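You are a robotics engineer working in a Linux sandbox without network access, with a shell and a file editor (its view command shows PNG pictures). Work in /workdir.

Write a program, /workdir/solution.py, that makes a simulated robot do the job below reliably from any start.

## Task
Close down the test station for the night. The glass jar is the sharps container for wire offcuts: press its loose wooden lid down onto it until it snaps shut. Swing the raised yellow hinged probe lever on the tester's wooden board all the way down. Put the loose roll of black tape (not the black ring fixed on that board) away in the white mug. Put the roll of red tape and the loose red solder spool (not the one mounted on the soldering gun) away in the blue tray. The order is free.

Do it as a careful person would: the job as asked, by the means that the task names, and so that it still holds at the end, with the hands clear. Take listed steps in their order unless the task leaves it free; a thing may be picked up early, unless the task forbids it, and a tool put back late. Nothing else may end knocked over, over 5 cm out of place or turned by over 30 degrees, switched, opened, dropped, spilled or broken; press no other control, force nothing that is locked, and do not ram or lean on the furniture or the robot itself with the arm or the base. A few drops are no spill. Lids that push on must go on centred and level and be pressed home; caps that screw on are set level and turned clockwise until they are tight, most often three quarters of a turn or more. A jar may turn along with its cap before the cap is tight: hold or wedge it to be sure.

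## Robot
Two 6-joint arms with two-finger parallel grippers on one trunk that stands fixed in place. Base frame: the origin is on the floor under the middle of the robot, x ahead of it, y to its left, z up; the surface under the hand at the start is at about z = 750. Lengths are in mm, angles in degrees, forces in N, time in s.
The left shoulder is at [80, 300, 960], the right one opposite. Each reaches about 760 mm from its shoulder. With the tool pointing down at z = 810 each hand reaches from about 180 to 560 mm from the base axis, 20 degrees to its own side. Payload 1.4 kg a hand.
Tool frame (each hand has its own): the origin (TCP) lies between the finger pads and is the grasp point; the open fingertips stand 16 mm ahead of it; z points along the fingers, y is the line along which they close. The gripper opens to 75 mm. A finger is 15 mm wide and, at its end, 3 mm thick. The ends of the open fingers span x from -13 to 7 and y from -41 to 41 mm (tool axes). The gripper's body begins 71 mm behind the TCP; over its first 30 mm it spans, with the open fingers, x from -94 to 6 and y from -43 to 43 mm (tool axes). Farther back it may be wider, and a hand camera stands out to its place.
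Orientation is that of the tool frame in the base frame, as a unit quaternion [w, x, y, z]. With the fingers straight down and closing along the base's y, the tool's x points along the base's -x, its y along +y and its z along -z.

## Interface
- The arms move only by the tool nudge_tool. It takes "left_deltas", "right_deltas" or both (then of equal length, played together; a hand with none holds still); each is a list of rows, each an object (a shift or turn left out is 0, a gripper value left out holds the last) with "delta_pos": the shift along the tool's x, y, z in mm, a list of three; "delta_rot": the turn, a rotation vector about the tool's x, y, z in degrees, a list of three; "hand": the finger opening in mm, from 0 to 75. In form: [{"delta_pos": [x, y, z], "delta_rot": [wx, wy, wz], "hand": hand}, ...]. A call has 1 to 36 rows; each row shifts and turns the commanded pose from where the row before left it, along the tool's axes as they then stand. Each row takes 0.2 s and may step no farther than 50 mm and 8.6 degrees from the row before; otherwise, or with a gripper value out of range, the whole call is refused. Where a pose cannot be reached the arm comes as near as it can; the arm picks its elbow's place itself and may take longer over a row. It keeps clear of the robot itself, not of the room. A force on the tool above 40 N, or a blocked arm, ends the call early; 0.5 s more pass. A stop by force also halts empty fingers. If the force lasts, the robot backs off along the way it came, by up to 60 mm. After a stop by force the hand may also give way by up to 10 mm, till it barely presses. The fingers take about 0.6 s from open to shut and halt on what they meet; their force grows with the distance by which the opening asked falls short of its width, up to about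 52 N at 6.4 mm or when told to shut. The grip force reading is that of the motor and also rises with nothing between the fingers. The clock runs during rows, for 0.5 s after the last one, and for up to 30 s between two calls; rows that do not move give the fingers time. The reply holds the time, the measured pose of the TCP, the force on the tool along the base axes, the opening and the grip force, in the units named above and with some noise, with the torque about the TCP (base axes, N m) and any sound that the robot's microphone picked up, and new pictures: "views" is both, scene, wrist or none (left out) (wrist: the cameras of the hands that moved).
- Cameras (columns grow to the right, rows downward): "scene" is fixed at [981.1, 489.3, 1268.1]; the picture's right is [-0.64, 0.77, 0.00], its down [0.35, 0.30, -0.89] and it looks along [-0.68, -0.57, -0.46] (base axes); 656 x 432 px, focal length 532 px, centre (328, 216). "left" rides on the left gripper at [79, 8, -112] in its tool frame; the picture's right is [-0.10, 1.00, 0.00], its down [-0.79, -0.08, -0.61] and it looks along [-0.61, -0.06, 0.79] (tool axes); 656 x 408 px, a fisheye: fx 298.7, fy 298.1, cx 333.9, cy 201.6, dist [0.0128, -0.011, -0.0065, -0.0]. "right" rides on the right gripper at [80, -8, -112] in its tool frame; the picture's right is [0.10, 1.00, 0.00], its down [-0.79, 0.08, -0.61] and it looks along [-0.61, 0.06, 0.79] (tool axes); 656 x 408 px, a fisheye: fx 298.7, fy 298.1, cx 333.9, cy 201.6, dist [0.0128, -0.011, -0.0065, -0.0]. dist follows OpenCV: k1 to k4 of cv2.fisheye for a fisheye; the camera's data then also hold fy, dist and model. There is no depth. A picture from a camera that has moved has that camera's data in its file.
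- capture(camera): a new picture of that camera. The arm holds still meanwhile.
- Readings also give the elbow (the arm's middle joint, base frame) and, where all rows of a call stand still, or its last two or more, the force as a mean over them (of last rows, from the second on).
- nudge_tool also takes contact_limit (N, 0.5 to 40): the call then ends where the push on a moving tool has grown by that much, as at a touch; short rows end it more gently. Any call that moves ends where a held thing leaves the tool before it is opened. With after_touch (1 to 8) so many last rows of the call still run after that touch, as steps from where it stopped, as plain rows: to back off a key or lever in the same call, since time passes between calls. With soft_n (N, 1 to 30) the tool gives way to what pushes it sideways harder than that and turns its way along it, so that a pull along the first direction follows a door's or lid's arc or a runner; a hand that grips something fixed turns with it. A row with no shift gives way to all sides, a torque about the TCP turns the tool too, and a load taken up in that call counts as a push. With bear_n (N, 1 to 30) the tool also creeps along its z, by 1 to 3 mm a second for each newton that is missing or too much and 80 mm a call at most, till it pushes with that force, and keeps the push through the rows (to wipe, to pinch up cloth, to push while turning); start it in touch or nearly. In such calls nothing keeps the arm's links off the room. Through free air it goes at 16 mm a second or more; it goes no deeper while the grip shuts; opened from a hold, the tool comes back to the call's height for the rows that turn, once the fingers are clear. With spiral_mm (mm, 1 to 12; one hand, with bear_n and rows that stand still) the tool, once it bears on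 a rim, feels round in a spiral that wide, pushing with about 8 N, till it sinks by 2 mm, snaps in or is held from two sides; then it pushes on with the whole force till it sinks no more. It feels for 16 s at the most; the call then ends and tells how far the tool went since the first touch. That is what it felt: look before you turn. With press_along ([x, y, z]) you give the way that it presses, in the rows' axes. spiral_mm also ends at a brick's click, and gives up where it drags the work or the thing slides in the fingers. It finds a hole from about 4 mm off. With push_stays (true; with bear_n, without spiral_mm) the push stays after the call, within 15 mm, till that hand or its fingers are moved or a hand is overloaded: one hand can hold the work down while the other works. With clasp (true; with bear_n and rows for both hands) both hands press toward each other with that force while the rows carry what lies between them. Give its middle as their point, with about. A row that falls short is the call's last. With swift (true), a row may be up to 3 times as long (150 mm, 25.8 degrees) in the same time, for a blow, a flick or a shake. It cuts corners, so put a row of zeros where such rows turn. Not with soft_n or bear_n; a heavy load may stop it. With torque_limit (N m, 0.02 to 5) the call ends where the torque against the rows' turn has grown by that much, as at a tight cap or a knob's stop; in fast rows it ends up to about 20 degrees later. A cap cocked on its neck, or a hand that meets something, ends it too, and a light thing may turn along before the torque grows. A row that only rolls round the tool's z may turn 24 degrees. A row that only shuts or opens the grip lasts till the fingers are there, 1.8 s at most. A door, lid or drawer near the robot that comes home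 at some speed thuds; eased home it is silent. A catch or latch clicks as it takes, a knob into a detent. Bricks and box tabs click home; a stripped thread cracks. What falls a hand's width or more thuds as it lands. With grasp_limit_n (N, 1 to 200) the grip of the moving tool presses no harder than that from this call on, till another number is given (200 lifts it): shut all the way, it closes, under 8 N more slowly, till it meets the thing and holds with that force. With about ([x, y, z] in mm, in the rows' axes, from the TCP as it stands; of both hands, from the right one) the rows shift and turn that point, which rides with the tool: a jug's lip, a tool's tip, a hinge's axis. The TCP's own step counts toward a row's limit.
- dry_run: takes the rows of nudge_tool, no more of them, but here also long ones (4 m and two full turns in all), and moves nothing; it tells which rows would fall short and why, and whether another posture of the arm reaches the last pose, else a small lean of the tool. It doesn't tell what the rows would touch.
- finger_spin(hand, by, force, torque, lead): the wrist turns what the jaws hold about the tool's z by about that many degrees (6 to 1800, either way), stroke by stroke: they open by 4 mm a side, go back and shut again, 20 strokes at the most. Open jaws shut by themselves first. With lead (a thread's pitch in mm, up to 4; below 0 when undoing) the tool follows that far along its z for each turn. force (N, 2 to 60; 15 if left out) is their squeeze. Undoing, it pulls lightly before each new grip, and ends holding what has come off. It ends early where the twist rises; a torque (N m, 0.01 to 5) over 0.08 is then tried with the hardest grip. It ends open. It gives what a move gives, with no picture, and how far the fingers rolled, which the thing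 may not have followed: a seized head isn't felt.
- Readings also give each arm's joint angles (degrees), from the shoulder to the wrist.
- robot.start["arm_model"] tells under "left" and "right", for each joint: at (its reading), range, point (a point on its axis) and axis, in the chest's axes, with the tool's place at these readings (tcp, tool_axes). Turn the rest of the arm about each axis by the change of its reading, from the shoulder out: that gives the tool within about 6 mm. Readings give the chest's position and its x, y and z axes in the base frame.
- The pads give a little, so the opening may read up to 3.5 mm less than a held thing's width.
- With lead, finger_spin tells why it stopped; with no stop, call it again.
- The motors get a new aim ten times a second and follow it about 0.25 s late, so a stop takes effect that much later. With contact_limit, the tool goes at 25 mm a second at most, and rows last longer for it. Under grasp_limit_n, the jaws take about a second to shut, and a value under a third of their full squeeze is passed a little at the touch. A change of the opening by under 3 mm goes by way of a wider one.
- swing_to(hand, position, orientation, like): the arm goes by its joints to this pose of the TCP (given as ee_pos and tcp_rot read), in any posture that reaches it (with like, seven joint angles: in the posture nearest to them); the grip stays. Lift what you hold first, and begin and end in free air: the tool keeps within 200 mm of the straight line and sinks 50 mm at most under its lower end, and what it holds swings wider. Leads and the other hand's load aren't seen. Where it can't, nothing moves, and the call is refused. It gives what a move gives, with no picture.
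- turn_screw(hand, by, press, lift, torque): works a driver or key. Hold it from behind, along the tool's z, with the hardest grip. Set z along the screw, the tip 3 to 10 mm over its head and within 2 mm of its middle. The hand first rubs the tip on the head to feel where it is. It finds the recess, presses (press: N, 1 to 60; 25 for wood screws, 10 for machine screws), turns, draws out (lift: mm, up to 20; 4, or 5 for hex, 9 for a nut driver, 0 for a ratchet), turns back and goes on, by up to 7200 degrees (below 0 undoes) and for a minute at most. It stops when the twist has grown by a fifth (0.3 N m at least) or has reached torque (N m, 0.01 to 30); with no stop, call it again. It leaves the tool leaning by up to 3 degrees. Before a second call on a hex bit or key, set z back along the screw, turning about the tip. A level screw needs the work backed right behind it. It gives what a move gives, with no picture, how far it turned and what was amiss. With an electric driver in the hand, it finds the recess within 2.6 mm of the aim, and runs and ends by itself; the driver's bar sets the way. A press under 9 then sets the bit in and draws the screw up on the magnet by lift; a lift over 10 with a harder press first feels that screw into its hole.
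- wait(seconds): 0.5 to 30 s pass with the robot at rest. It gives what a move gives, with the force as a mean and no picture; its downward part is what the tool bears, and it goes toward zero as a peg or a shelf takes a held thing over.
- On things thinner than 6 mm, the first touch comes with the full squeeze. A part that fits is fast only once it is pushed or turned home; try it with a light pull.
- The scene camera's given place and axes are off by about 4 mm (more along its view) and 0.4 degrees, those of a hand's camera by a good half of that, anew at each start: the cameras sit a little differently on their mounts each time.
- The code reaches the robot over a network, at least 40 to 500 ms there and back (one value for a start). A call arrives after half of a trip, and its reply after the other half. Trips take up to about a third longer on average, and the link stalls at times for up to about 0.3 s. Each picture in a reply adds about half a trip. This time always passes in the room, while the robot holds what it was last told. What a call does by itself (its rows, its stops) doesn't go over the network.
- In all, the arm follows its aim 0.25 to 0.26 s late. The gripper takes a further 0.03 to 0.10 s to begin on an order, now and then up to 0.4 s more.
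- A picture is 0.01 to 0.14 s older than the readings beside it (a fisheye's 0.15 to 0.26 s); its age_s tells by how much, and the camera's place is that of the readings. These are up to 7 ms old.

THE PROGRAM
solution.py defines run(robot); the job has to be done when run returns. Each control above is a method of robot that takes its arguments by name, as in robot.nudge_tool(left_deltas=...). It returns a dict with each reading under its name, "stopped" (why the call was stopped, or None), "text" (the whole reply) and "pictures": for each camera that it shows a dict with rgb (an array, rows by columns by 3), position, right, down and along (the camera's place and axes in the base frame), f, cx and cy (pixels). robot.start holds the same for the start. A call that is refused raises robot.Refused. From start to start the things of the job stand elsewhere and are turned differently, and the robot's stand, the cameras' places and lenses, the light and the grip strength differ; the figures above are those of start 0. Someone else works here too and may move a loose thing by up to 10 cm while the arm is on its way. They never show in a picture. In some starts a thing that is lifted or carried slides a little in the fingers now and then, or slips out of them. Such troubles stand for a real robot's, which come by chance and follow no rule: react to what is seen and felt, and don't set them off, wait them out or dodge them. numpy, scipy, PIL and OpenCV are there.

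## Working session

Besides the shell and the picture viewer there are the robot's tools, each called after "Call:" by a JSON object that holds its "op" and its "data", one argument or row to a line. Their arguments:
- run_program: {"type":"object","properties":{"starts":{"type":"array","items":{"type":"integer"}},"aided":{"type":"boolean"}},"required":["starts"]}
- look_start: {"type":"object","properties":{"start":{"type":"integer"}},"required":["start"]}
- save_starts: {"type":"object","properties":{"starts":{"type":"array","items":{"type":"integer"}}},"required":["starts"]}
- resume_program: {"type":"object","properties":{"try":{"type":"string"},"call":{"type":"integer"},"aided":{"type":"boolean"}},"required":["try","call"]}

Start 0 reads:
clock: 0.0
left_ee_pos: [305.8, 298.1, 1032.5]
left_tcp_rot: [0.001, 0.004, 1.0, -0.002]
left_contact_force: [-0.8, -0.4, 0.1]
left_ft_torque: [0.0, -0.04, 0.03]
left_grip_width: 75.1
left_grasp_force: 0.0
left_joint angles: [0.3, 4.9, 0.0, 87.6, 87.5, 89.8, -0.2]
left_elbow: [102.0, 300.1, 1223.0]
right_ee_pos: [231.4, -142.7, 1034.6]
right_tcp_rot: [0.0, -0.001, 1.0, 0.005]
right_contact_force: [-0.3, -0.5, -1.3]
right_ft_torque: [0.03, 0.02, -0.01]
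right_grip_width: 75.1
right_grasp_force: 0.1
right_joint angles: [35.8, -0.4, 0.0, 92.5, 87.5, 89.5, 35.7]
right_elbow: [74.9, -288.8, 1223.9]
chest position: [0.1, -0.0, 960.0]
chest axes: [[1.0, 0.0, 0.0], [0.0, 1.0, 0.0], [0.0, 0.0, 1.0]]
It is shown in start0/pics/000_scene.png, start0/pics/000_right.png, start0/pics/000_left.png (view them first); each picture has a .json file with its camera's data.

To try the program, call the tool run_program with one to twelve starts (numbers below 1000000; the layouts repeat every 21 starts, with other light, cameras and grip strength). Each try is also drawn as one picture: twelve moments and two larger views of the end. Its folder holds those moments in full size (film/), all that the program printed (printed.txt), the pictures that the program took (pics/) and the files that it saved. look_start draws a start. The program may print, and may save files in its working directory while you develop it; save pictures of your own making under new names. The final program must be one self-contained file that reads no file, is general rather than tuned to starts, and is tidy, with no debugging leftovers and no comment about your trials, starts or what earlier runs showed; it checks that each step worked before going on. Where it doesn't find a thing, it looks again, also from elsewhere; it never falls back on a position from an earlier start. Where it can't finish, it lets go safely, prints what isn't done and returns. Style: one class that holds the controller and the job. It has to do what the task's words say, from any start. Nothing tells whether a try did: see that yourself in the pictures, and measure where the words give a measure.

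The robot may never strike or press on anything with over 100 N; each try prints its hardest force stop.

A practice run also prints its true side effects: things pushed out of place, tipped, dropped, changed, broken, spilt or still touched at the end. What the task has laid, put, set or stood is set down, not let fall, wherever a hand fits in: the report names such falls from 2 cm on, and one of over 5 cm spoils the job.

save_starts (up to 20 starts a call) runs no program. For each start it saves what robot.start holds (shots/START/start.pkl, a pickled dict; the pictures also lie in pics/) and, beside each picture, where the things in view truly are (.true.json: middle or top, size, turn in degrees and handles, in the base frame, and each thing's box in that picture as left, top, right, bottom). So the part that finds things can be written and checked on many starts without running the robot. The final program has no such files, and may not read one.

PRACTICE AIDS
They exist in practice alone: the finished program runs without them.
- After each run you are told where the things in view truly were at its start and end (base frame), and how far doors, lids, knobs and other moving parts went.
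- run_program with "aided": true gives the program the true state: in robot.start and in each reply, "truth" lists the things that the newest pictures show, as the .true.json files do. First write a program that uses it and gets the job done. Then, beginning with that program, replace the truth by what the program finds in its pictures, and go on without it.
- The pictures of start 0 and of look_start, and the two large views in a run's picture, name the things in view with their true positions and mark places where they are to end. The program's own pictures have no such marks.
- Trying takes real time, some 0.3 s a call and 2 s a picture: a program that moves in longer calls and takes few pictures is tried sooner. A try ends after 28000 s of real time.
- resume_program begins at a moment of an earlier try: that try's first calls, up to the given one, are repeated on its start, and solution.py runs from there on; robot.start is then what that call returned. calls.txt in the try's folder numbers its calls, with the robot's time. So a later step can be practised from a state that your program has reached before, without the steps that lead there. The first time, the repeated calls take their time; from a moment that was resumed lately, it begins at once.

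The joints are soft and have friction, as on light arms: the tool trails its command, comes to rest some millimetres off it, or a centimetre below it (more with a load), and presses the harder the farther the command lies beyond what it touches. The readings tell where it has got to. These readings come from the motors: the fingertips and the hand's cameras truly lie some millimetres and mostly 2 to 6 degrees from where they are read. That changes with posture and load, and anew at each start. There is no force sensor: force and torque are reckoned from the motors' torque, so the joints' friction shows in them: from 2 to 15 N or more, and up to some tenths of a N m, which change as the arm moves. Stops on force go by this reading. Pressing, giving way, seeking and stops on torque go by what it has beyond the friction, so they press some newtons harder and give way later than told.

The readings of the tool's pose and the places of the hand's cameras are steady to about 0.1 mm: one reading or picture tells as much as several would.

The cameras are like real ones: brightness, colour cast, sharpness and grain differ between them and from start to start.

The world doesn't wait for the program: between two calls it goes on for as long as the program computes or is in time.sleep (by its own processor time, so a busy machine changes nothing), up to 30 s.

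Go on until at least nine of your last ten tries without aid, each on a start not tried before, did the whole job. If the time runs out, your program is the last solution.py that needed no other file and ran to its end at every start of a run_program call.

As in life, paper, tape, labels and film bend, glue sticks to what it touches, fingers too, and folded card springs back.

```bash
cd /workdir && ls -laR . | head -50 && cat start0/pics/*.json; nproc; free -g; python3 -c "import cv2, scipy, numpy; print(cv2.__version__, scipy.__version__, numpy.__version__)"; python3 --version; pip list 2>/dev/null
```

```text
.:
total 16
drwxr-xr-x  4 agent agent 4096 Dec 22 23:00 .
drwxr-xr-x 22 root  root  4096 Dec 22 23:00 ..
drwxr-xr-x  2 agent agent 4096 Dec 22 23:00 pics
drwxr-xr-x  3 agent agent 4096 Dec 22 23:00 start0

./pics:
total 8
drwxr-xr-x 2 agent agent 4096 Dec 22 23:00 .
drwxr-xr-x 4 agent agent 4096 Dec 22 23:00 ..

./start0:
total 12
drwxr-xr-x 3 agent agent 4096 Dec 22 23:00 .
drwxr-xr-x 4 agent agent 4096 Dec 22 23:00 ..
drwxr-xr-x 2 agent agent 4096 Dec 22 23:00 pics

./start0/pics:
total 1232
drwxr-xr-x 2 agent agent   4096 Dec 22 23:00 .
drwxr-xr-x 3 agent agent   4096 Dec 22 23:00 ..
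-rw-r--r-- 1 agent agent    272 Jan  1  1970 000_left.json
-rw-r--r-- 1 agent agent 363805 Jan  1  1970 000_left.png
-rw-r--r-- 1 agent agent    269 Jan  1  1970 000_right.json
-rw-r--r-- 1 agent agent 439084 Jan  1  1970 000_right.png
-rw-r--r-- 1 agent agent    195 Jan  1  1970 000_scene.json
-rw-r--r-- 1 agent agent 431636 Jan  1  1970 000_scene.png
{"position": [226.3, 307.0, 1144.0], "right": [0.1074, 0.9942, -0.0036], "down": [0.7854, -0.0826, 0.6135], "along": [0.6097, -0.0688, -0.7897], "f": 298.7, "cx": 333.9, "cy": 201.6, "fy": 298.1, "dist": [0.0128, -0.011, -0.0065, -0.0], "model": "fisheye", "age_s": 0.187}{"position": [152.3, -152.7, 1145.5], "right": [-0.0988, 0.995, 0.0106], "down": [0.7864, 0.0716, 0.6137], "along": [0.6099, 0.069, -0.7895], "f": 298.7, "cx": 333.9, "cy": 201.6, "fy": 298.1, "dist": [0.0128, -0.011, -0.0065, -0.0], "model": "fisheye", "age_s": 0.229}{"position": [981.1, 489.3, 1268.1], "right": [-0.6437, 0.7653, 0.0], "down": [0.3532, 0.2971, -0.8871], "along": [-0.6789, -0.571, -0.4616], "f": 531.8, "cx": 328.0, "cy": 216.0, "age_s": 0.129}2
               total        used        free      shared  buff/cache   available
Mem:               3           0           3           0           0           3
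Swap:              0           0           0
4.12.0 1.16.1 2.3.5
Python 3.13.15
```

View /workdir/start0/pics/000_scene.png

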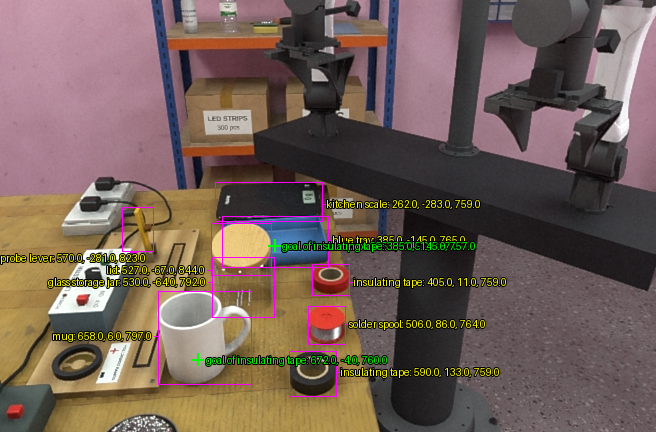

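View /workdir/start0/pics/000_right.png

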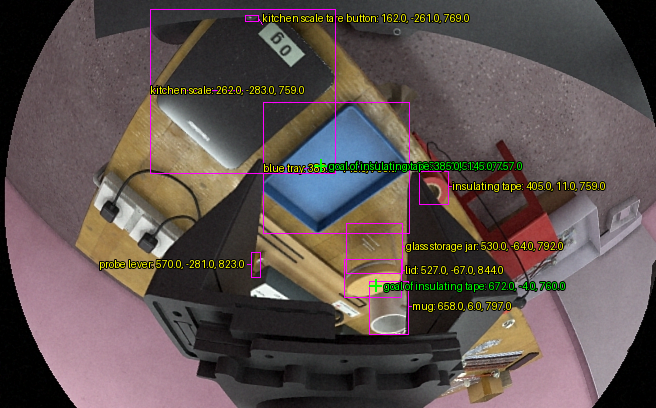

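View /workdir/start0/pics/000_left.png

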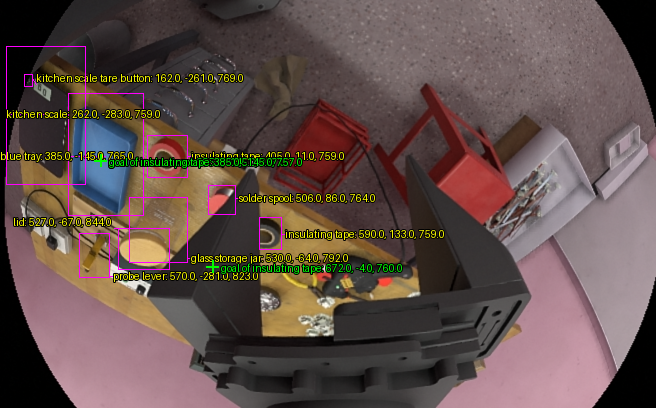

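Call:
{"op": "save_starts", "data": {
  "starts": [0,1,2,3,4,5,6,7,8,9,10,11,12,13,14,15,16,17,18,19]
}}

```text
shots/0: start.pkl, pics/000_scene.true.json, pics/000_right.true.json, pics/000_left.true.json
shots/1: start.pkl, pics/000_scene.true.json, pics/000_right.true.json, pics/000_left.true.json
shots/2: start.pkl, pics/000_scene.true.json, pics/000_right.true.json, pics/000_left.true.json
shots/3: start.pkl, pics/000_scene.true.json, pics/000_right.true.json, pics/000_left.true.json
shots/4: start.pkl, pics/000_scene.true.json, pics/000_right.true.json, pics/000_left.true.json
shots/5: start.pkl, pics/000_scene.true.json, pics/000_right.true.json, pics/000_left.true.json
shots/6: start.pkl, pics/000_scene.true.json, pics/000_right.true.json, pics/000_left.true.json
shots/7: start.pkl, pics/000_scene.true.json, pics/000_right.true.json, pics/000_left.true.json
shots/8: start.pkl, pics/000_scene.true.json, pics/000_right.true.json, pics/000_left.true.json
shots/9: start.pkl, pics/000_scene.true.json, pics/000_right.true.json, pics/000_left.true.json
shots/10: start.pkl, pics/000_scene.true.json, pics/000_right.true.json, pics/000_left.true.json
shots/11: start.pkl, pics/000_scene.true.json, pics/000_right.true.json, pics/000_left.true.json
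shots/12: start.pkl, pics/000_scene.true.json, pics/000_right.true.json, pics/000_left.true.json
shots/13: start.pkl, pics/000_scene.true.json, pics/000_right.true.json, pics/000_left.true.json
shots/14: start.pkl, pics/000_scene.true.json, pics/000_right.true.json, pics/000_left.true.json
shots/15: start.pkl, pics/000_scene.true.json, pics/000_right.true.json, pics/000_left.true.json
shots/16: start.pkl, pics/000_scene.true.json, pics/000_right.true.json, pics/000_left.true.json
shots/17: start.pkl, pics/000_scene.true.json, pics/000_right.true.json, pics/000_left.true.json
shots/18: start.pkl, pics/000_scene.true.json, pics/000_right.true.json, pics/000_left.true.json
shots/19: start.pkl, pics/000_scene.true.json, pics/000_right.true.json, pics/000_left.true.json
```

Call:
{"op": "save_starts", "data": {
  "starts": [20,21,22,23,24,25,26,27,28,29,30,31,32,33,34,35,36,37,38,39]
}}

```text
shots/20: start.pkl, pics/000_scene.true.json, pics/000_right.true.json, pics/000_left.true.json
shots/21: start.pkl, pics/000_scene.true.json, pics/000_right.true.json, pics/000_left.true.json
shots/22: start.pkl, pics/000_scene.true.json, pics/000_right.true.json, pics/000_left.true.json
shots/23: start.pkl, pics/000_scene.true.json, pics/000_right.true.json, pics/000_left.true.json
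shots/24: start.pkl, pics/000_scene.true.json, pics/000_right.true.json, pics/000_left.true.json
shots/25: start.pkl, pics/000_scene.true.json, pics/000_right.true.json, pics/000_left.true.json
shots/26: start.pkl, pics/000_scene.true.json, pics/000_right.true.json, pics/000_left.true.json
shots/27: start.pkl, pics/000_scene.true.json, pics/000_right.true.json, pics/000_left.true.json
shots/28: start.pkl, pics/000_scene.true.json, pics/000_right.true.json, pics/000_left.true.json
shots/29: start.pkl, pics/000_scene.true.json, pics/000_right.true.json, pics/000_left.true.json
shots/30: start.pkl, pics/000_scene.true.json, pics/000_right.true.json, pics/000_left.true.json
shots/31: start.pkl, pics/000_scene.true.json, pics/000_right.true.json, pics/000_left.true.json
shots/32: start.pkl, pics/000_scene.true.json, pics/000_right.true.json, pics/000_left.true.json
shots/33: start.pkl, pics/000_scene.true.json, pics/000_right.true.json, pics/000_left.true.json
shots/34: start.pkl, pics/000_scene.true.json, pics/000_right.true.json, pics/000_left.true.json
shots/35: start.pkl, pics/000_scene.true.json, pics/000_right.true.json, pics/000_left.true.json
shots/36: start.pkl, pics/000_scene.true.json, pics/000_right.true.json, pics/000_left.true.json
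shots/37: start.pkl, pics/000_scene.true.json, pics/000_right.true.json, pics/000_left.true.json
shots/38: start.pkl, pics/000_scene.true.json, pics/000_right.true.json, pics/000_left.true.json
shots/39: start.pkl, pics/000_scene.true.json, pics/000_right.true.json, pics/000_left.true.json
```

```bash
cd /workdir && ls -R shots/0; cat shots/0/pics/000_scene.true.json; echo; python3 -c "
import pickle
d=pickle.load(open('shots/0/start.pkl','rb'))
for k,v in d.items():
    if k=='pictures':
        for c,p in v.items(): print(c,{a:(b.shape if hasattr(b,'shape') and b.size>10 else b) for a,b in p.items()})
    else: print(k,':',v)
"
```

```text
shots/0:
pics
start.pkl

shots/0/pics:
000_left.json
000_left.png
000_left.true.json
000_right.json
000_right.png
000_right.true.json
000_scene.json
000_scene.png
000_scene.true.json
{"time_s": 0.0, "things": [{"name": "glass storage jar", "centre": [530.0, -64.0, 792.0], "size": [90.0, 90.0, 84.0], "yaw": -135.0, "tilt": 0, "foot_top_z": [750.0, 834.0], "box": [212, 257, 274, 317]}, {"name": "probe lever", "centre": [570.0, -281.0, 823.0], "handles": [[581.0, -293.0, 853.0]], "moves": "turns", "axis": [0.71, 0.71, 0.0], "pivot": [565.0, -276.0, 778.0], "now": 95.0, "shut_open": [0.0, 95.0], "box": [122, 207, 153, 251]}, {"name": "insulating tape", "centre": [590.0, 133.0, 759.0], "size": [62.0, 62.0, 19.0], "yaw": 76.0, "tilt": 0, "foot_top_z": [750.0, 769.0], "box": [289, 351, 336, 396]}, {"name": "mug", "centre": [658.0, 6.0, 797.0], "size": [116.0, 78.0, 95.0], "yaw": 146.0, "tilt": 0, "foot_top_z": [750.0, 845.0], "handles": [[613.0, 36.0, 805.0]], "box": [158, 291, 251, 384]}, {"name": "solder spool", "centre": [506.0, 86.0, 764.0], "size": [54.0, 54.0, 28.0], "yaw": -76.0, "tilt": 0, "foot_top_z": [750.0, 778.0], "box": [308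, 306, 345, 344]}, {"name": "blue tray", "centre": [385.0, -145.0, 765.0], "size": [130.0, 190.0, 30.0], "yaw": -132.0, "tilt": 0, "foot_top_z": [750.0, 780.0], "box": [222, 216, 328, 267]}, {"name": "insulating tape", "centre": [405.0, 11.0, 759.0], "size": [62.0, 62.0, 19.0], "yaw": 130.0, "tilt": 0, "foot_top_z": [750.0, 769.0], "box": [312, 264, 349, 295]}, {"name": "kitchen scale tare button", "centre": [162.0, -261.0, 769.0], "handles": [[162.0, -261.0, 771.0]], "moves": "slides", "axis": [0.0, 0.0, -1.0], "now": -0.0, "shut_open": [0.0, 2.0]}, {"name": "kitchen scale", "centre": [262.0, -283.0, 759.0], "size": [170.0, 220.0, 18.0], "yaw": -135.0, "tilt": 0, "foot_top_z": [750.0, 768.0], "box": [215, 182, 322, 221]}, {"name": "lid", "centre": [527.0, -67.0, 844.0], "size": [90.0, 90.0, 25.0], "yaw": -135.0, "tilt": 19, "foot_top_z": [817.0, 871.0], "box": [211, 223, 271, 275]}]}
stopped : None
text : clock: 0.0
left_ee_pos: [305.8, 298.1, 1032.5]
left_tcp_rot: [0.001, 0.004, 1.0, -0.002]
left_contact_force: [-0.8, -0.4, 0.1]
left_ft_torque: [0.0, -0.04, 0.03]
left_grip_width: 75.1
left_grasp_force: 0.0
left_joint angles: [0.3, 4.9, 0.0, 87.6, 87.5, 89.8, -0.2]
left_elbow: [102.0, 300.1, 1223.0]
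right_ee_pos: [231.4, -142.7, 1034.6]
right_tcp_rot: [0.0, -0.001, 1.0, 0.005]
right_contact_force: [-0.3, -0.5, -1.3]
right_ft_torque: [0.03, 0.02, -0.01]
right_grip_width: 75.1
right_grasp_force: 0.1
right_joint angles: [35.8, -0.4, 0.0, 92.5, 87.5, 89.5, 35.7]
right_elbow: [74.9, -288.8, 1223.9]
chest position: [0.1, -0.0, 960.0]
chest axes: [[1.0, 0.0, 0.0], [0.0, 1.0, 0.0], [0.0, 0.0, 1.0]]
clock : 0.0
left_ee_pos : [305.8, 298.1, 1032.5]
left_tcp_rot : [0.001, 0.004, 1.0, -0.002]
left_contact_force : [-0.8, -0.4, 0.1]
left_ft_torque : [0.0, -0.04, 0.03]
left_grip_width : 75.1
left_grasp_force : 0.0
left_joint angles : [0.3, 4.9, 0.0, 87.6, 87.5, 89.8, -0.2]
left_elbow : [102.0, 300.1, 1223.0]
right_ee_pos : [231.4, -142.7, 1034.6]
right_tcp_rot : [0.0, -0.001, 1.0, 0.005]
right_contact_force : [-0.3, -0.5, -1.3]
right_ft_torque : [0.03, 0.02, -0.01]
right_grip_width : 75.1
right_grasp_force : 0.1
right_joint angles : [35.8, -0.4, 0.0, 92.5, 87.5, 89.5, 35.7]
right_elbow : [74.9, -288.8, 1223.9]
chest position : [0.1, -0.0, 960.0]
chest axes : [[1.0, 0.0, 0.0], [0.0, 1.0, 0.0], [0.0, 0.0, 1.0]]
scene {'position': array([ 981.1,  489.3, 1268.1]), 'right': array([-0.6437,  0.7653,  0.    ]), 'down': array([ 0.3532,  0.2971, -0.8871]), 'along': array([-0.6789, -0.571 , -0.4616]), 'f': 531.8, 'cx': 328.0, 'cy': 216.0, 'age_s': 0.129, 'rgb': (432, 656, 3)}
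right {'position': array([ 152.3, -152.7, 1145.5]), 'right': array([-0.0988,  0.995 ,  0.0106]), 'down': array([0.7864, 0.0716, 0.6137]), 'along': array([ 0.6099,  0.069 , -0.7895]), 'f': 298.7, 'cx': 333.9, 'cy': 201.6, 'fy': 298.1, 'dist': array([ 0.0128, -0.011 , -0.0065, -0.    ]), 'model': 'fisheye', 'age_s': 0.229, 'rgb': (408, 656, 3)}
left {'position': array([ 226.3,  307. , 1144. ]), 'right': array([ 0.1074,  0.9942, -0.0036]), 'down': array([ 0.7854, -0.0826,  0.6135]), 'along': array([ 0.6097, -0.0688, -0.7897]), 'f': 298.7, 'cx': 333.9, 'cy': 201.6, 'fy': 298.1, 'dist': array([ 0.0128, -0.011 , -0.0065, -0.    ]), 'model': 'fisheye', 'age_s': 0.187, 'rgb': (408, 656, 3)}
arm_model : {'left': {'at': [0.3, 4.85, 0.0, 87.58, 87.49, 89.76, -0.2], 'range': [[-148.0, 173.0], [-88.0, 118.0], [0.0, 0.0], [2.0, 175.0], [-88.0, 88.0], [2.0, 178.0], [-118.0, 118.0]], 'point': [[60.0, 300.0, -40.9], [80.0, 299.9, 0.0], [80.0, 299.9, 0.0], [102.3, 299.8, 263.1], [349.6, 298.4, 312.6], [389.2, 298.3, 238.7], [349.8, 298.3, 203.3]], 'axis': [[0.0, 0.0, -1.0], [0.0053, 1.0, 0.0], [0.0, 0.0, 0.0], [0.0053, 1.0, 0.0], [0.0053, 1.0, 0.0], [1.0, -0.0053, 0.0014], [-0.0013, 0.0042, 1.0]], 'slides': [False, False, False, False, False, False, False], 'tcp': [306.0, 298.2, 72.3], 'tool_axes': [[-1.0, 0.0088, -0.0014], [0.0088, 1.0, -0.0042], [0.0013, -0.0042, -1.0]]}, 'right': {'at': [35.82, -0.41, 0.0, 92.54, 87.5, 89.54, 35.71], 'range': [[-148.0, 173.0], [-88.0, 118.0], [0.0, 0.0], [2.0, 175.0], [-88.0, 88.0], [2.0, 178.0], [-118.0, 118.0]], 'point': [[60.0, -300.0, -40.9], [76.2, -288.3, 0.0], [76.2, -288.3, 0.0], [74.7, -289.4, 264.0], [275.0, -144.8, 314.9], [307.4, -121.4, 241.1], [275.4, -144.2, 205.6]], 'axis': [[0.0, 0.0, 1.0], [-0.5852, 0.8109, 0.0], [0.0, 0.0, 0.0], [-0.5852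, 0.8109, 0.0], [-0.5852, 0.8109, 0.0], [-0.8109, -0.5852, -0.0065], [0.0005, 0.0103, -0.9999]], 'slides': [False, False, False, False, False, False, False], 'tcp': [231.5, -142.9, 74.6], 'tool_axes': [[-1.0, -0.0018, -0.0005], [-0.0018, 0.9999, 0.0103], [0.0005, 0.0103, -0.9999]]}}
```

```bash
cd /workdir && mkdir -p dev && cat > dev/montage.py <<'E'
import sys, cv2, numpy as np
def montage(paths, out, cols=3, scale=1.0, labels=None):
    ims=[]
    for i,p in enumerate(paths):
        im=cv2.imread(p) if isinstance(p,str) else p.copy()
        if scale!=1: im=cv2.resize(im,None,fx=scale,fy=scale,interpolation=cv2.INTER_AREA if scale<1 else cv2.INTER_CUBIC)
        if labels: cv2.putText(im,str(labels[i]),(5,22),0,0.7,(0,255,255),2)
        ims.append(im)
    h=max(i.shape[0] for i in ims); w=max(i.shape[1] for i in ims)
    rows=(len(ims)+cols-1)//cols
    M=np.zeros((rows*h,cols*w,3),np.uint8)
    for k,im in enumerate(ims):
        r,c=divmod(k,cols); M[r*h:r*h+im.shape[0],c*w:c*w+im.shape[1]]=im
    cv2.imwrite(out,M)
E
python3 -c "
import sys; sys.path.insert(0,'dev')
from montage import *
for a in (0,9):
    montage([f'shots/{i}/pics/000_scene.png' for i in range(a,a+9)],f'dev/m{a}.png',3,1,list(range(a,a+9)))
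montage([f'shots/{i}/pics/000_scene.png' for i in range(18,27)],f'dev/m18.png',3,1,list(range(18,27)))
"
python3 - <<'E'
import json,pickle
for s in range(0,24):
    T={}
    for c in ('scene','left','right'):
        for t in json.load(open(f'/workdir/shots/{s}/pics/000_{c}.true.json'))['things']:
            T[(t['name'],tuple(t['centre']))]=t
    d=pickle.load(open(f'/workdir/shots/{s}/start.pkl','rb'))
    print('==',s,d['left_ee_pos'],d['right_ee_pos'],d['scene']['position'],d['scene']['f'],d['chest position'])
    for k in sorted(T):
        t=T[k]
        if 'button' in t['name']: continue
        print('   ',t['name'],t['centre'],t.get('size',''),t.get('yaw',''),t.get('tilt',''),t.get('foot_top_z',''),t.get('handles',''),t.get('axis',''),t.get('pivot',''),t.get('now',''))
E
```

```text
Traceback (most recent call last):
  File "<stdin>", line 8, in <module>
KeyError: 'scene'
```

View /workdir/dev/m0.png

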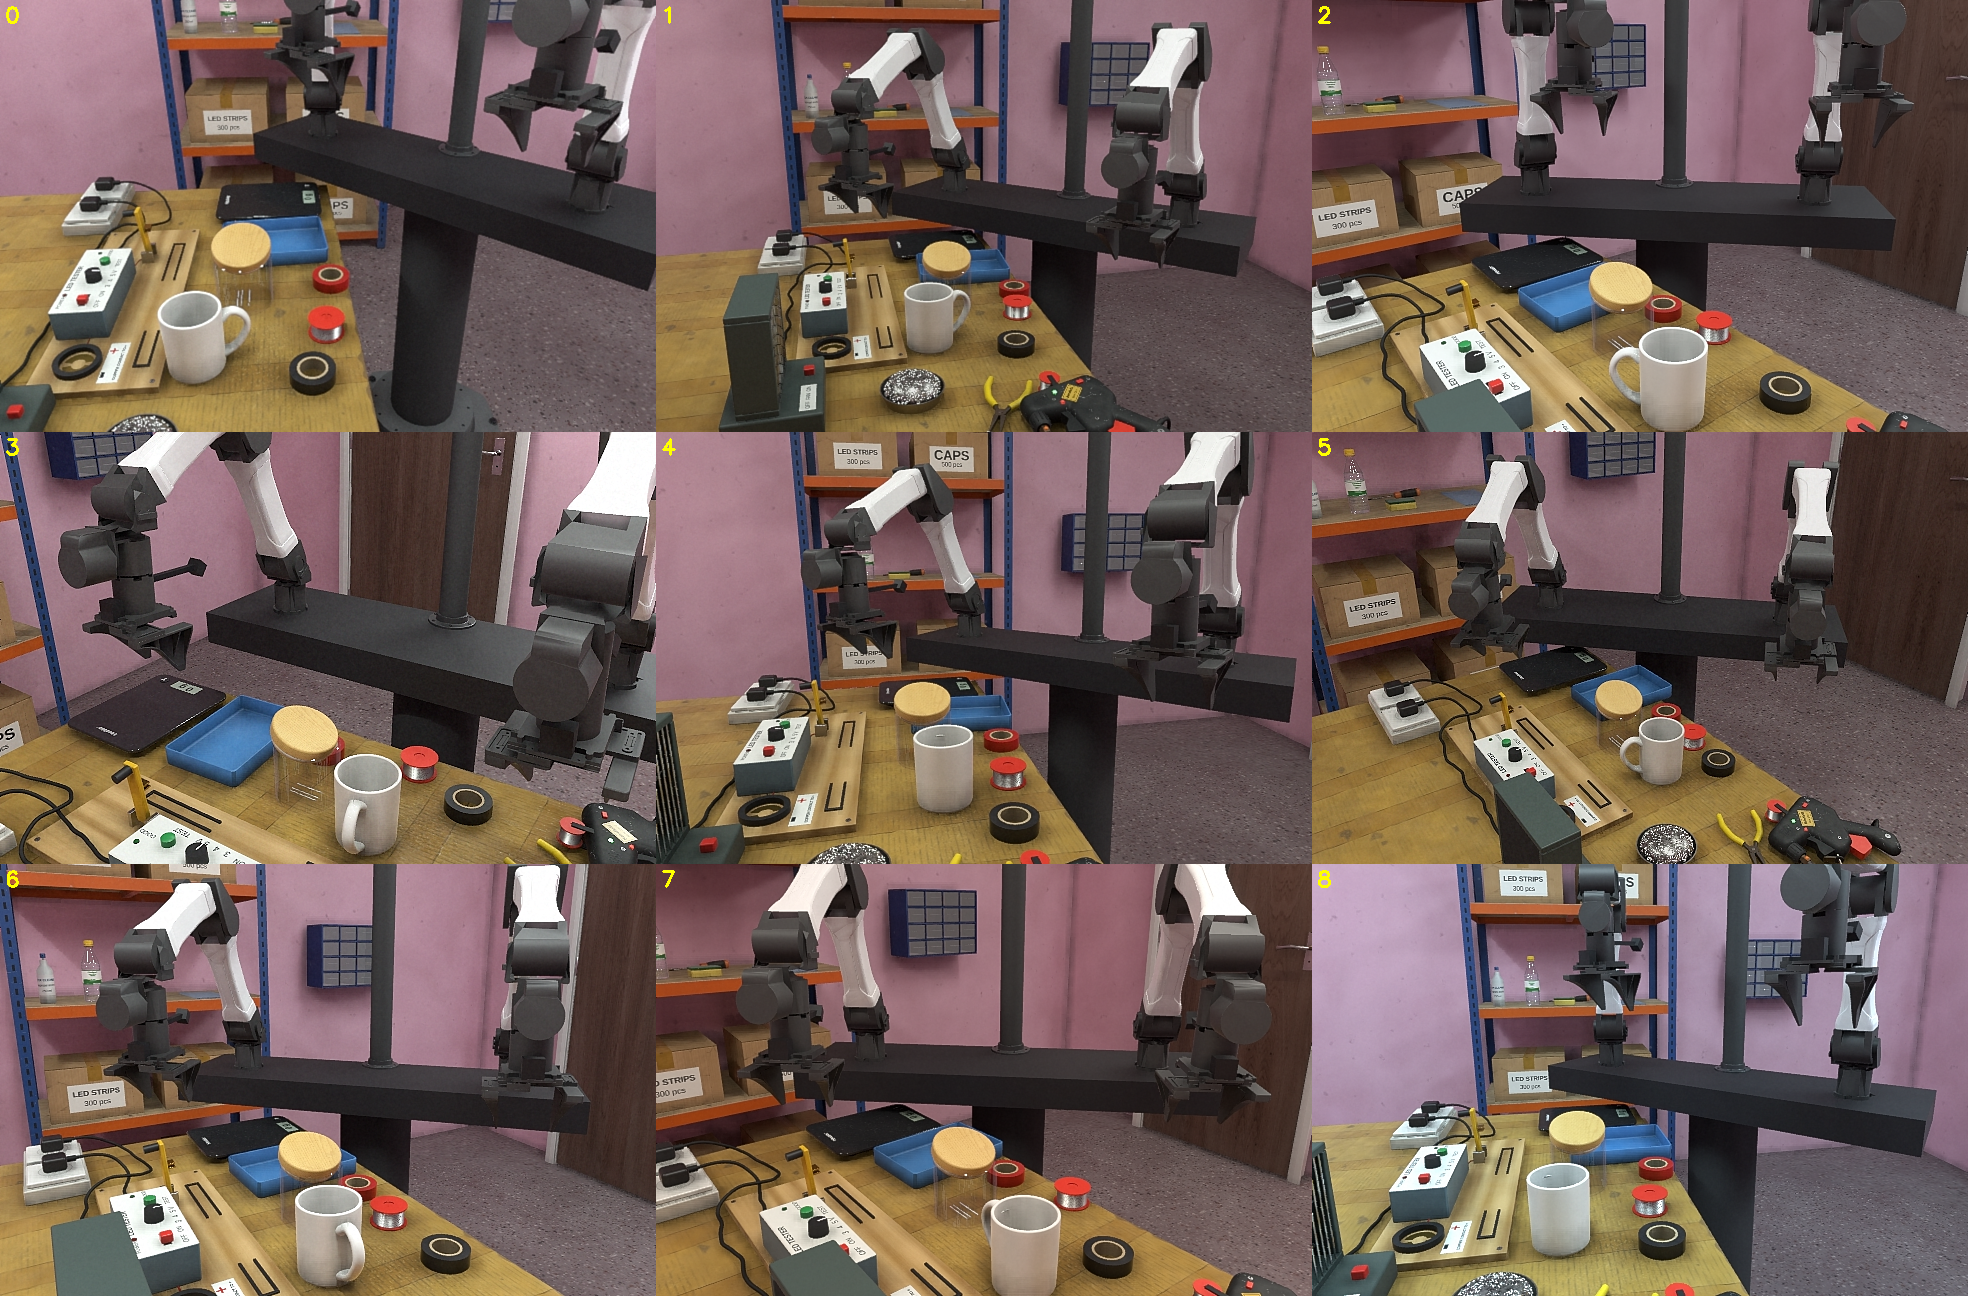

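```bash
cd /workdir && python3 - <<'E'
import json,pickle
for s in range(0,23):
    T={}
    for c in ('scene','left','right'):
        for t in json.load(open(f'/workdir/shots/{s}/pics/000_{c}.true.json'))['things']:
            T[(t['name'],tuple(t['centre']))]=t
    d=pickle.load(open(f'/workdir/shots/{s}/start.pkl','rb'))
    P=d['pictures']['scene']
    print('==',s,d['left_ee_pos'],d['right_ee_pos'],P['position'],P['f'],d['chest position'])
    o=[]
    for k in sorted(T):
        t=T[k]
        if 'kitchen' in t['name']: continue
        c=[int(x) for x in t['centre']]
        n=t['name']
        if n=='probe lever': o.append(f"lever piv{t['pivot']} ax{t['axis'][:2]} h{t['handles'][0]} {t['now']}")
        elif n=='lid': o.append(f"lid{c} t{t['tilt']} y{t['yaw']}")
        elif n in('mug','blue tray'): o.append(f"{n[-4:]}{c} y{t['yaw']} {t['size'] if s<2 else ''}")
        else: o.append(f"{n.split()[-1]}{c}")
    print('   ',' '.join(o))
E
```

```text
== 0 [305.8, 298.1, 1032.5] [231.4, -142.7, 1034.6] [ 981.1  489.3 1268.1] 531.8 [0.1, -0.0, 960.0]
    tray[385, -145, 765] y-132.0 [130.0, 190.0, 30.0] jar[530, -64, 792] tape[405, 11, 759] tape[590, 133, 759] lid[527, -67, 844] t19 y-135.0 mug[658, 6, 797] y146.0 [116.0, 78.0, 95.0] lever piv[565.0, -276.0, 778.0] ax[0.71, 0.71] h[581.0, -293.0, 853.0] 95.0 spool[506, 86, 764]
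== 1 [395.6, 301.4, 887.4] [397.2, -299.7, 884.5] [1354.1  566.1 1233.5] 593.5 [-0.1, 0.1, 960.0]
    tray[333, -101, 765] y-139.0 [130.0, 190.0, 30.0] cord[576, -314, 761] plug[445, -530, 787] jar[495, -28, 792] switch[664, 307, 786] tape[372, 49, 759] tape[571, 159, 759] cord[514, -343, 776] plug[516, -460, 787] lid[492, -32, 844] t19 y-135.0 mug[615, 37, 797] y151.0 [116.0, 78.0, 95.0] lever piv[530.0, -241.0, 778.0] ax[0.71, 0.71] h[546.0, -257.0, 853.0] 95.0 spool[453, 99, 764] plug[455, 125, 665] button[625, -206, 817]
== 2 [306.0, 298.2, 1033.3] [235.1, -136.9, 1034.7] [1185.6   97.2 1179.7] 543.1 [-0.1, -0.1, 960.1]
    tray[361, -119, 765] y-133.0  jar[495, -28, 792] switch[664, 307, 786] tape[385, 19, 759] tape[586, 193, 759] cord[514, -343, 776] lid[492, -32, 844] t19 y-135.0 mug[634, 38, 797] y-88.0  lever piv[530.0, -241.0, 778.0] ax[0.71, 0.71] h[546.0, -257.0, 853.0] 95.0 spool[445, 103, 764] plug[455, 125, 665] button[625, -206, 817]
== 3 [398.4, 299.6, 885.4] [396.0, -302.5, 884.7] [ 976.7  361.9 1263.1] 593.5 [0.2, -0.1, 959.9]
    tray[375, -180, 765] y-87.0  jar[420, -20, 792] switch[302, 337, 786] tape[326, -52, 759] tape[337, 179, 759] cap[447, 396, 756] pliers[395, 327, 755] mug[470, 93, 797] y11.0  handle[418, 299, 755] lever piv[595.0, -146.0, 778.0] ax[0.0, 1.0] h[618.0, -146.0, 853.0] 95.0 spool[293, 89, 764] gun[306, 384, 766] dish[525, 265, 759] wool[525, 265, 768]
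== 4 [396.5, 299.6, 885.1] [398.4, -300.0, 884.9] [1101.2  432.5 1094.6] 482.3 [-0.1, 0.1, 960.1]
    tray[356, -120, 765] y-140.0  cord[612, -350, 761] plug[481, -566, 787] jar[530, -64, 792] tape[415, 13, 759] tape[625, 160, 759] cord[550, -379, 776] plug[552, -495, 787] lid[527, -67, 844] t19 y-135.0 mug[604, 32, 797] y-134.0  lever piv[565.0, -276.0, 778.0] ax[0.71, 0.71] h[581.0, -293.0, 853.0] 95.0 wire[539, -72, 756] spool[525, 92, 764] plug[490, 90, 665] button[660, -242, 817]
== 5 [398.2, 300.9, 884.0] [398.2, -299.4, 883.7] [1444.4  169.5 1409.2] 593.5 [0.1, -0.0, 960.0]
    tray[316, -62, 765] y46.0  cord[576, -314, 761] plug[445, -530, 787] jar[495, -28, 792] tape[386, 48, 759] tape[538, 165, 759] cord[514, -343, 776] plug[516, -460, 787] lid[492, -32, 844] t19 y-135.0 mug[584, 47, 797] y-64.0  lever piv[530.0, -241.0, 778.0] ax[0.71, 0.71] h[546.0, -257.0, 853.0] 95.0 spool[468, 110, 764] plug[455, 125, 665] button[625, -206, 817] dial[660, -177, 820]
== 6 [396.3, 299.0, 885.0] [399.6, -299.9, 884.8] [1206.5  224.2 1133.2] 530.9 [-0.2, 0.1, 959.9]
    tray[385, -74, 765] y-132.0  cord[612, -279, 761] plug[481, -495, 787] jar[530, 7, 792] tape[433, 54, 759] tape[588, 203, 759] cord[550, -308, 776] plug[552, -424, 787] lid[527, 3, 844] t19 y-135.0 mug[663, 79, 797] y43.0  lever piv[565.0, -206.0, 778.0] ax[0.71, 0.71] h[581.0, -222.0, 853.0] 95.0 wire[526, 11, 756] spool[511, 117, 764] plug[490, 160, 665] button[660, -171, 817]
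== 7 [397.1, 302.3, 884.7] [395.3, -299.8, 884.4] [1198.4   80.  1177.9] 553.9 [0.1, 0.0, 959.9]
    tray[327, -99, 765] y-133.0  cord[576, -314, 761] plug[445, -530, 787] jar[495, -28, 792] switch[664, 307, 786] tape[381, 22, 759] tape[591, 165, 759] cord[514, -343, 776] plug[516, -460, 787] lid[492, -32, 844] t19 y-135.0 mug[630, 50, 797] y-135.0  lever piv[530.0, -241.0, 778.0] ax[0.71, 0.71] h[546.0, -257.0, 853.0] 95.0 spool[445, 127, 764] plug[455, 125, 665] button[625, -206, 817]
== 8 [306.2, 298.9, 1033.3] [227.7, -148.2, 1034.6] [1037.6  474.2 1103.1] 475.8 [-0.0, 0.1, 960.0]
    tray[333, -73, 765] y-134.0  jar[495, -28, 792] tape[378, 47, 759] tape[566, 178, 759] cord[514, -343, 776] lid[492, -32, 844] t19 y-135.0 mug[626, 45, 797] y-109.0  lever piv[530.0, -241.0, 778.0] ax[0.71, 0.71] h[546.0, -257.0, 853.0] 95.0 spool[492, 110, 764] plug[455, 125, 665]
== 9 [396.3, 298.1, 884.7] [397.1, -299.6, 884.3] [1362.8  616.4 1225. ] 593.5 [0.1, -0.0, 960.0]
    tray[371, -151, 765] y-136.0  cord[612, -350, 761] plug[481, -566, 787] jar[530, -64, 792] tape[455, 10, 759] tape[581, 111, 759] cord[550, -379, 776] plug[552, -495, 787] lid[527, -67, 844] t19 y-135.0 mug[661, 25, 797] y73.0  lever piv[565.0, -276.0, 778.0] ax[0.71, 0.71] h[581.0, -293.0, 853.0] 95.0 wire[535, -68, 756] wire[539, -72, 756] spool[495, 71, 764] button[660, -242, 817]
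== 10 [305.6, 299.4, 1033.1] [226.2, -149.7, 1034.1] [ 845.2  607.1 1162.1] 476.8 [-0.1, -0.0, 960.0]
    tray[334, -99, 765] y51.0  jar[495, -28, 792] tape[407, 30, 759] tape[545, 165, 759] cord[514, -343, 776] lid[492, -32, 844] t19 y-135.0 mug[602, 51, 797] y116.0  lever piv[530.0, -241.0, 778.0] ax[0.71, 0.71] h[546.0, -257.0, 853.0] 95.0 spool[477, 83, 764] plug[455, 125, 665]
== 11 [306.9, 300.2, 1032.9] [233.6, -143.5, 1034.0] [1315.5  539.7 1361.3] 593.5 [0.0, -0.1, 960.0]
    tray[350, -110, 765] y-132.0  jar[495, -28, 792] tape[392, 21, 759] tape[564, 152, 759] cord[514, -343, 776] lid[492, -32, 844] t19 y-135.0 mug[627, 44, 797] y-97.0  lever piv[530.0, -241.0, 778.0] ax[0.71, 0.71] h[546.0, -257.0, 853.0] 95.0 spool[459, 86, 764] plug[455, 125, 665]
== 12 [396.8, 297.4, 884.9] [397.2, -299.5, 884.5] [1201.   237.  1205.6] 546.9 [-0.1, -0.1, 960.1]
    tray[385, -74, 765] y-132.0  cord[612, -279, 761] plug[481, -495, 787] jar[530, 7, 792] tape[416, 77, 759] tape[610, 211, 759] cord[550, -308, 776] plug[552, -424, 787] lid[527, 3, 844] t19 y-135.0 mug[670, 133, 797] y45.0  lever piv[565.0, -206.0, 778.0] ax[0.71, 0.71] h[581.0, -222.0, 853.0] 95.0 spool[513, 123, 764] plug[490, 160, 665] button[660, -171, 817] dial[696, -141, 820]
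== 13 [397.7, 300.2, 885.9] [398.6, -303.4, 884.9] [1267.6  627.9 1389.7] 593.5 [0.1, -0.0, 960.2]
    tray[366, -144, 765] y-140.0  cord[576, -314, 761] plug[445, -530, 787] jar[495, -28, 792] switch[664, 307, 786] tape[383, 13, 759] tape[561, 159, 759] cord[514, -343, 776] plug[516, -460, 787] lid[492, -32, 844] t19 y-135.0 mug[635, 98, 797] y45.0  lever piv[530.0, -241.0, 778.0] ax[0.71, 0.71] h[546.0, -257.0, 853.0] 95.0 spool[429, 109, 764] plug[455, 125, 665] button[625, -206, 817]
== 14 [305.3, 300.2, 1033.5] [230.7, -144.0, 1034.6] [1060.9  366.6 1122.6] 492.4 [-0.1, -0.1, 960.0]
    tray[350, -110, 765] y-132.0  jar[495, -28, 792] tape[395, 54, 759] tape[535, 146, 759] cord[514, -343, 776] lid[492, -32, 844] t19 y-135.0 mug[613, 64, 797] y135.0  lever piv[530.0, -241.0, 778.0] ax[0.71, 0.71] h[546.0, -257.0, 853.0] 95.0 spool[460, 106, 764] plug[455, 125, 665]
== 15 [306.0, 303.0, 1033.3] [227.8, -149.2, 1034.6] [1201.  -93. 1222.] 591.3 [0.0, -0.2, 960.0]
    tray[356, -118, 765] y-122.0  jar[530, -64, 792] tape[433, 4, 759] tape[617, 172, 759] lid[527, -67, 844] t19 y-135.0 mug[656, 7, 797] y-37.0  lever piv[565.0, -276.0, 778.0] ax[0.71, 0.71] h[581.0, -293.0, 853.0] 95.0 wire[526, -59, 756] wire[539, -72, 756] spool[523, 112, 764]
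== 16 [311.6, 300.2, 1034.0] [234.6, -138.4, 1034.6] [1086.7  366.  1110.3] 498.6 [0.0, 0.0, 960.0]
    tray[313, -76, 765] y-146.0  jar[495, -28, 792] tape[368, 52, 759] tape[547, 132, 759] cord[514, -343, 776] lid[492, -32, 844] t19 y-135.0 mug[646, 81, 797] y137.0  lever piv[530.0, -241.0, 778.0] ax[0.71, 0.71] h[546.0, -257.0, 853.0] 95.0 spool[448, 118, 764] plug[455, 125, 665] button[625, -206, 817]
== 17 [398.3, 303.2, 885.3] [396.8, -299.7, 884.6] [ 868.7  598.4 1231. ] 504.5 [0.1, 0.0, 960.1]
    tray[385, -145, 765] y-132.0  cord[612, -350, 761] plug[481, -566, 787] jar[530, -64, 792] tape[436, -5, 759] tape[595, 130, 759] cord[550, -379, 776] plug[552, -495, 787] lid[527, -67, 844] t19 y-135.0 mug[665, 20, 797] y62.0  lever piv[565.0, -276.0, 778.0] ax[0.71, 0.71] h[581.0, -293.0, 853.0] 95.0 wire[535, -68, 756] wire[539, -72, 756] spool[499, 54, 764] button[660, -242, 817]
== 18 [305.7, 299.9, 1032.9] [227.5, -149.7, 1034.6] [1178.2  718.3 1365.5] 593.5 [0.1, 0.0, 960.1]
    tray[315, -83, 765] y53.0  jar[495, -28, 792] switch[664, 307, 786] tape[402, 30, 759] tape[560, 164, 759] cord[514, -343, 776] lid[492, -32, 844] t19 y-135.0 mug[641, 34, 797] y-113.0  lever piv[530.0, -241.0, 778.0] ax[0.71, 0.71] h[546.0, -257.0, 853.0] 95.0 spool[450, 123, 764] plug[455, 125, 665]
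== 19 [397.5, 302.4, 885.3] [399.4, -299.3, 884.5] [1070.5  426.9 1127.1] 491.9 [0.0, -0.1, 959.8]
    tray[350, -110, 765] y-132.0  cord[576, -314, 761] plug[445, -530, 787] jar[495, -28, 792] tape[368, 44, 759] tape[566, 177, 759] cord[514, -343, 776] plug[516, -460, 787] lid[492, -32, 844] t19 y-135.0 mug[625, 32, 797] y17.0  lever piv[530.0, -241.0, 778.0] ax[0.71, 0.71] h[546.0, -257.0, 853.0] 95.0 spool[447, 119, 764] plug[455, 125, 665] button[625, -206, 817] dial[660, -177, 820]
== 20 [398.0, 299.2, 885.3] [396.7, -303.1, 884.6] [1332.2  552.5 1335.3] 593.5 [-0.0, 0.0, 960.1]
    tray[365, -109, 765] y43.0  cord[576, -314, 761] plug[445, -530, 787] jar[495, -28, 792] switch[664, 307, 786] tape[412, 37, 759] tape[537, 170, 759] cord[514, -343, 776] plug[516, -460, 787] lid[492, -32, 844] t19 y-135.0 mug[612, 56, 797] y-177.0  lever piv[530.0, -241.0, 778.0] ax[0.71, 0.71] h[546.0, -257.0, 853.0] 95.0 spool[490, 103, 764] plug[455, 125, 665] button[625, -206, 817]
== 21 [397.3, 300.1, 885.7] [398.1, -302.6, 884.6] [1186.5  -30.  1277.6] 593.5 [0.0, -0.1, 960.1]
    tray[385, -145, 765] y-132.0  cord[612, -350, 761] plug[481, -566, 787] jar[530, -64, 792] tape[405, 11, 759] tape[590, 133, 759] cord[550, -379, 776] plug[552, -495, 787] lid[527, -67, 844] t19 y-135.0 mug[658, 6, 797] y146.0  lever piv[565.0, -276.0, 778.0] ax[0.71, 0.71] h[581.0, -293.0, 853.0] 95.0 wire[539, -72, 756] spool[506, 86, 764] button[660, -242, 817]
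== 22 [396.0, 299.8, 887.6] [235.1, -143.8, 1036.9] [1165.    40.5 1188.3] 556.8 [0.1, -0.1, 959.9]
    tray[333, -101, 765] y-139.0  jar[495, -28, 792] tape[372, 49, 759] tape[571, 159, 759] lid[492, -32, 844] t19 y-135.0 pliers[722, 234, 755] mug[615, 37, 797] y151.0  handle[719, 199, 755] lever piv[530.0, -241.0, 778.0] ax[0.71, 0.71] h[546.0, -257.0, 853.0] 95.0 wire[491, -24, 756] wire[499, -32, 756] spool[453, 99, 764] gun[700, 338, 766] plug[455, 125, 665]
```

```bash
cd /workdir && python3 - <<'E'
import json,cv2,sys
sys.path.insert(0,'dev')
from montage import *
ims=[]
for s in (0,2,3,7,10,15,17,21):
    T=json.load(open(f'shots/{s}/pics/000_scene.true.json'))['things']
    im=cv2.imread(f'shots/{s}/pics/000_scene.png')
    for n in ('probe lever','lid'):
        for t in T:
            if t['name']==n and 'box' in t:
                b=t['box']; cx=(b[0]+b[2])//2; cy=(b[1]+b[3])//2+15
                c=cv2.getRectSubPix(im,(120,120),(cx,cy))
                ims.append(cv2.resize(c,None,fx=4,fy=4,interpolation=cv2.INTER_CUBIC))
montage(ims,'dev/z.png',4)
T=json.load(open(f'shots/3/pics/000_right.true.json'))['things']
for t in T: print(t)
E
```

```text
{'name': 'glass storage jar', 'centre': [420.0, -20.0, 792.0], 'size': [90.0, 90.0, 84.0], 'yaw': -90.0, 'tilt': 0, 'foot_top_z': [750.0, 834.0], 'box': [543, 107, 644, 229]}
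{'name': 'probe lever', 'centre': [601.0, -146.0, 823.0], 'handles': [[618.0, -146.0, 853.0]], 'moves': 'turns', 'axis': [0.0, 1.0, 0.0], 'pivot': [595.0, -146.0, 778.0], 'now': 95.0, 'shut_open': [0.0, 95.0]}
{'name': 'insulating tape', 'centre': [337.0, 179.0, 759.0], 'size': [62.0, 62.0, 19.0], 'yaw': -176.0, 'tilt': 0, 'foot_top_z': [750.0, 769.0], 'box': [652, 112, 664, 147]}
{'name': 'mug', 'centre': [470.0, 93.0, 797.0], 'size': [116.0, 78.0, 95.0], 'yaw': 11.0, 'tilt': 0, 'foot_top_z': [750.0, 845.0], 'handles': [[522.0, 103.0, 805.0]], 'box': [592, 154, 665, 259]}
{'name': 'solder spool', 'centre': [293.0, 89.0, 764.0], 'size': [54.0, 54.0, 28.0], 'yaw': 135.0, 'tilt': 0, 'foot_top_z': [750.0, 778.0], 'box': [632, 55, 658, 107]}
{'name': 'blue tray', 'centre': [375.0, -180.0, 765.0], 'size': [130.0, 190.0, 30.0], 'yaw': -87.0, 'tilt': 0, 'foot_top_z': [750.0, 780.0], 'box': [381, -40, 602, 194]}
{'name': 'insulating tape', 'centre': [326.0, -52.0, 759.0], 'size': [62.0, 62.0, 19.0], 'yaw': -87.0, 'tilt': 0, 'foot_top_z': [750.0, 769.0], 'box': [552, 24, 626, 115]}
{'name': 'pliers handle', 'centre': [418.0, 299.0, 755.0], 'moves': 'turns', 'axis': [0.0, 0.0, 1.0], 'pivot': [416.0, 340.0, 755.0], 'now': 17.0, 'shut_open': [0.0, 32.0], 'box': [664, 166, 667, 179]}
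{'name': 'long-nose pliers', 'centre': [395.0, 327.0, 755.0], 'size': [129.0, 42.0, 13.0], 'yaw': -117.0, 'tilt': 0, 'foot_top_z': [748.0, 761.0]}
{'name': 'kitchen scale', 'centre': [385.0, -365.0, 759.0], 'size': [170.0, 220.0, 18.0], 'yaw': -90.0, 'tilt': 0, 'foot_top_z': [750.0, 768.0], 'box': [113, -62, 384, 197]}
{'name': 'gun power switch', 'centre': [302.0, 337.0, 786.0], 'handles': [[302.0, 337.0, 787.0]], 'moves': 'slides', 'axis': [-0.96, -0.29, 0.0], 'now': 8.0, 'shut_open': [0.0, 8.0]}
{'name': 'soldering gun', 'centre': [306.0, 384.0, 766.0], 'size': [185.0, 170.0, 32.0], 'yaw': -88.0, 'tilt': 3, 'foot_top_z': [744.0, 787.0], 'handles': [[261.0, 413.0, 764.0]]}
{'name': 'lamp cap', 'centre': [447.0, 396.0, 756.0], 'size': [42.0, 42.0, 13.0], 'yaw': -31.0, 'tilt': 0, 'foot_top_z': [750.0, 763.0]}
{'name': 'steel wool', 'centre': [525.0, 265.0, 768.0], 'size': [79.0, 79.0, 33.0], 'yaw': -90.0, 'tilt': 0, 'foot_top_z': [751.0, 784.0]}
{'name': 'steel dish', 'centre': [525.0, 265.0, 759.0], 'size': [89.0, 89.0, 18.0], 'yaw': -90.0, 'tilt': 0, 'foot_top_z': [750.0, 768.0]}
{'name': 'kitchen scale tare button', 'centre': [299.0, -420.0, 769.0], 'handles': [[299.0, -420.0, 771.0]], 'moves': 'slides', 'axis': [0.0, 0.0, -1.0], 'now': -0.0, 'shut_open': [0.0, 2.0], 'box': [166, -29, 197, 1]}
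```

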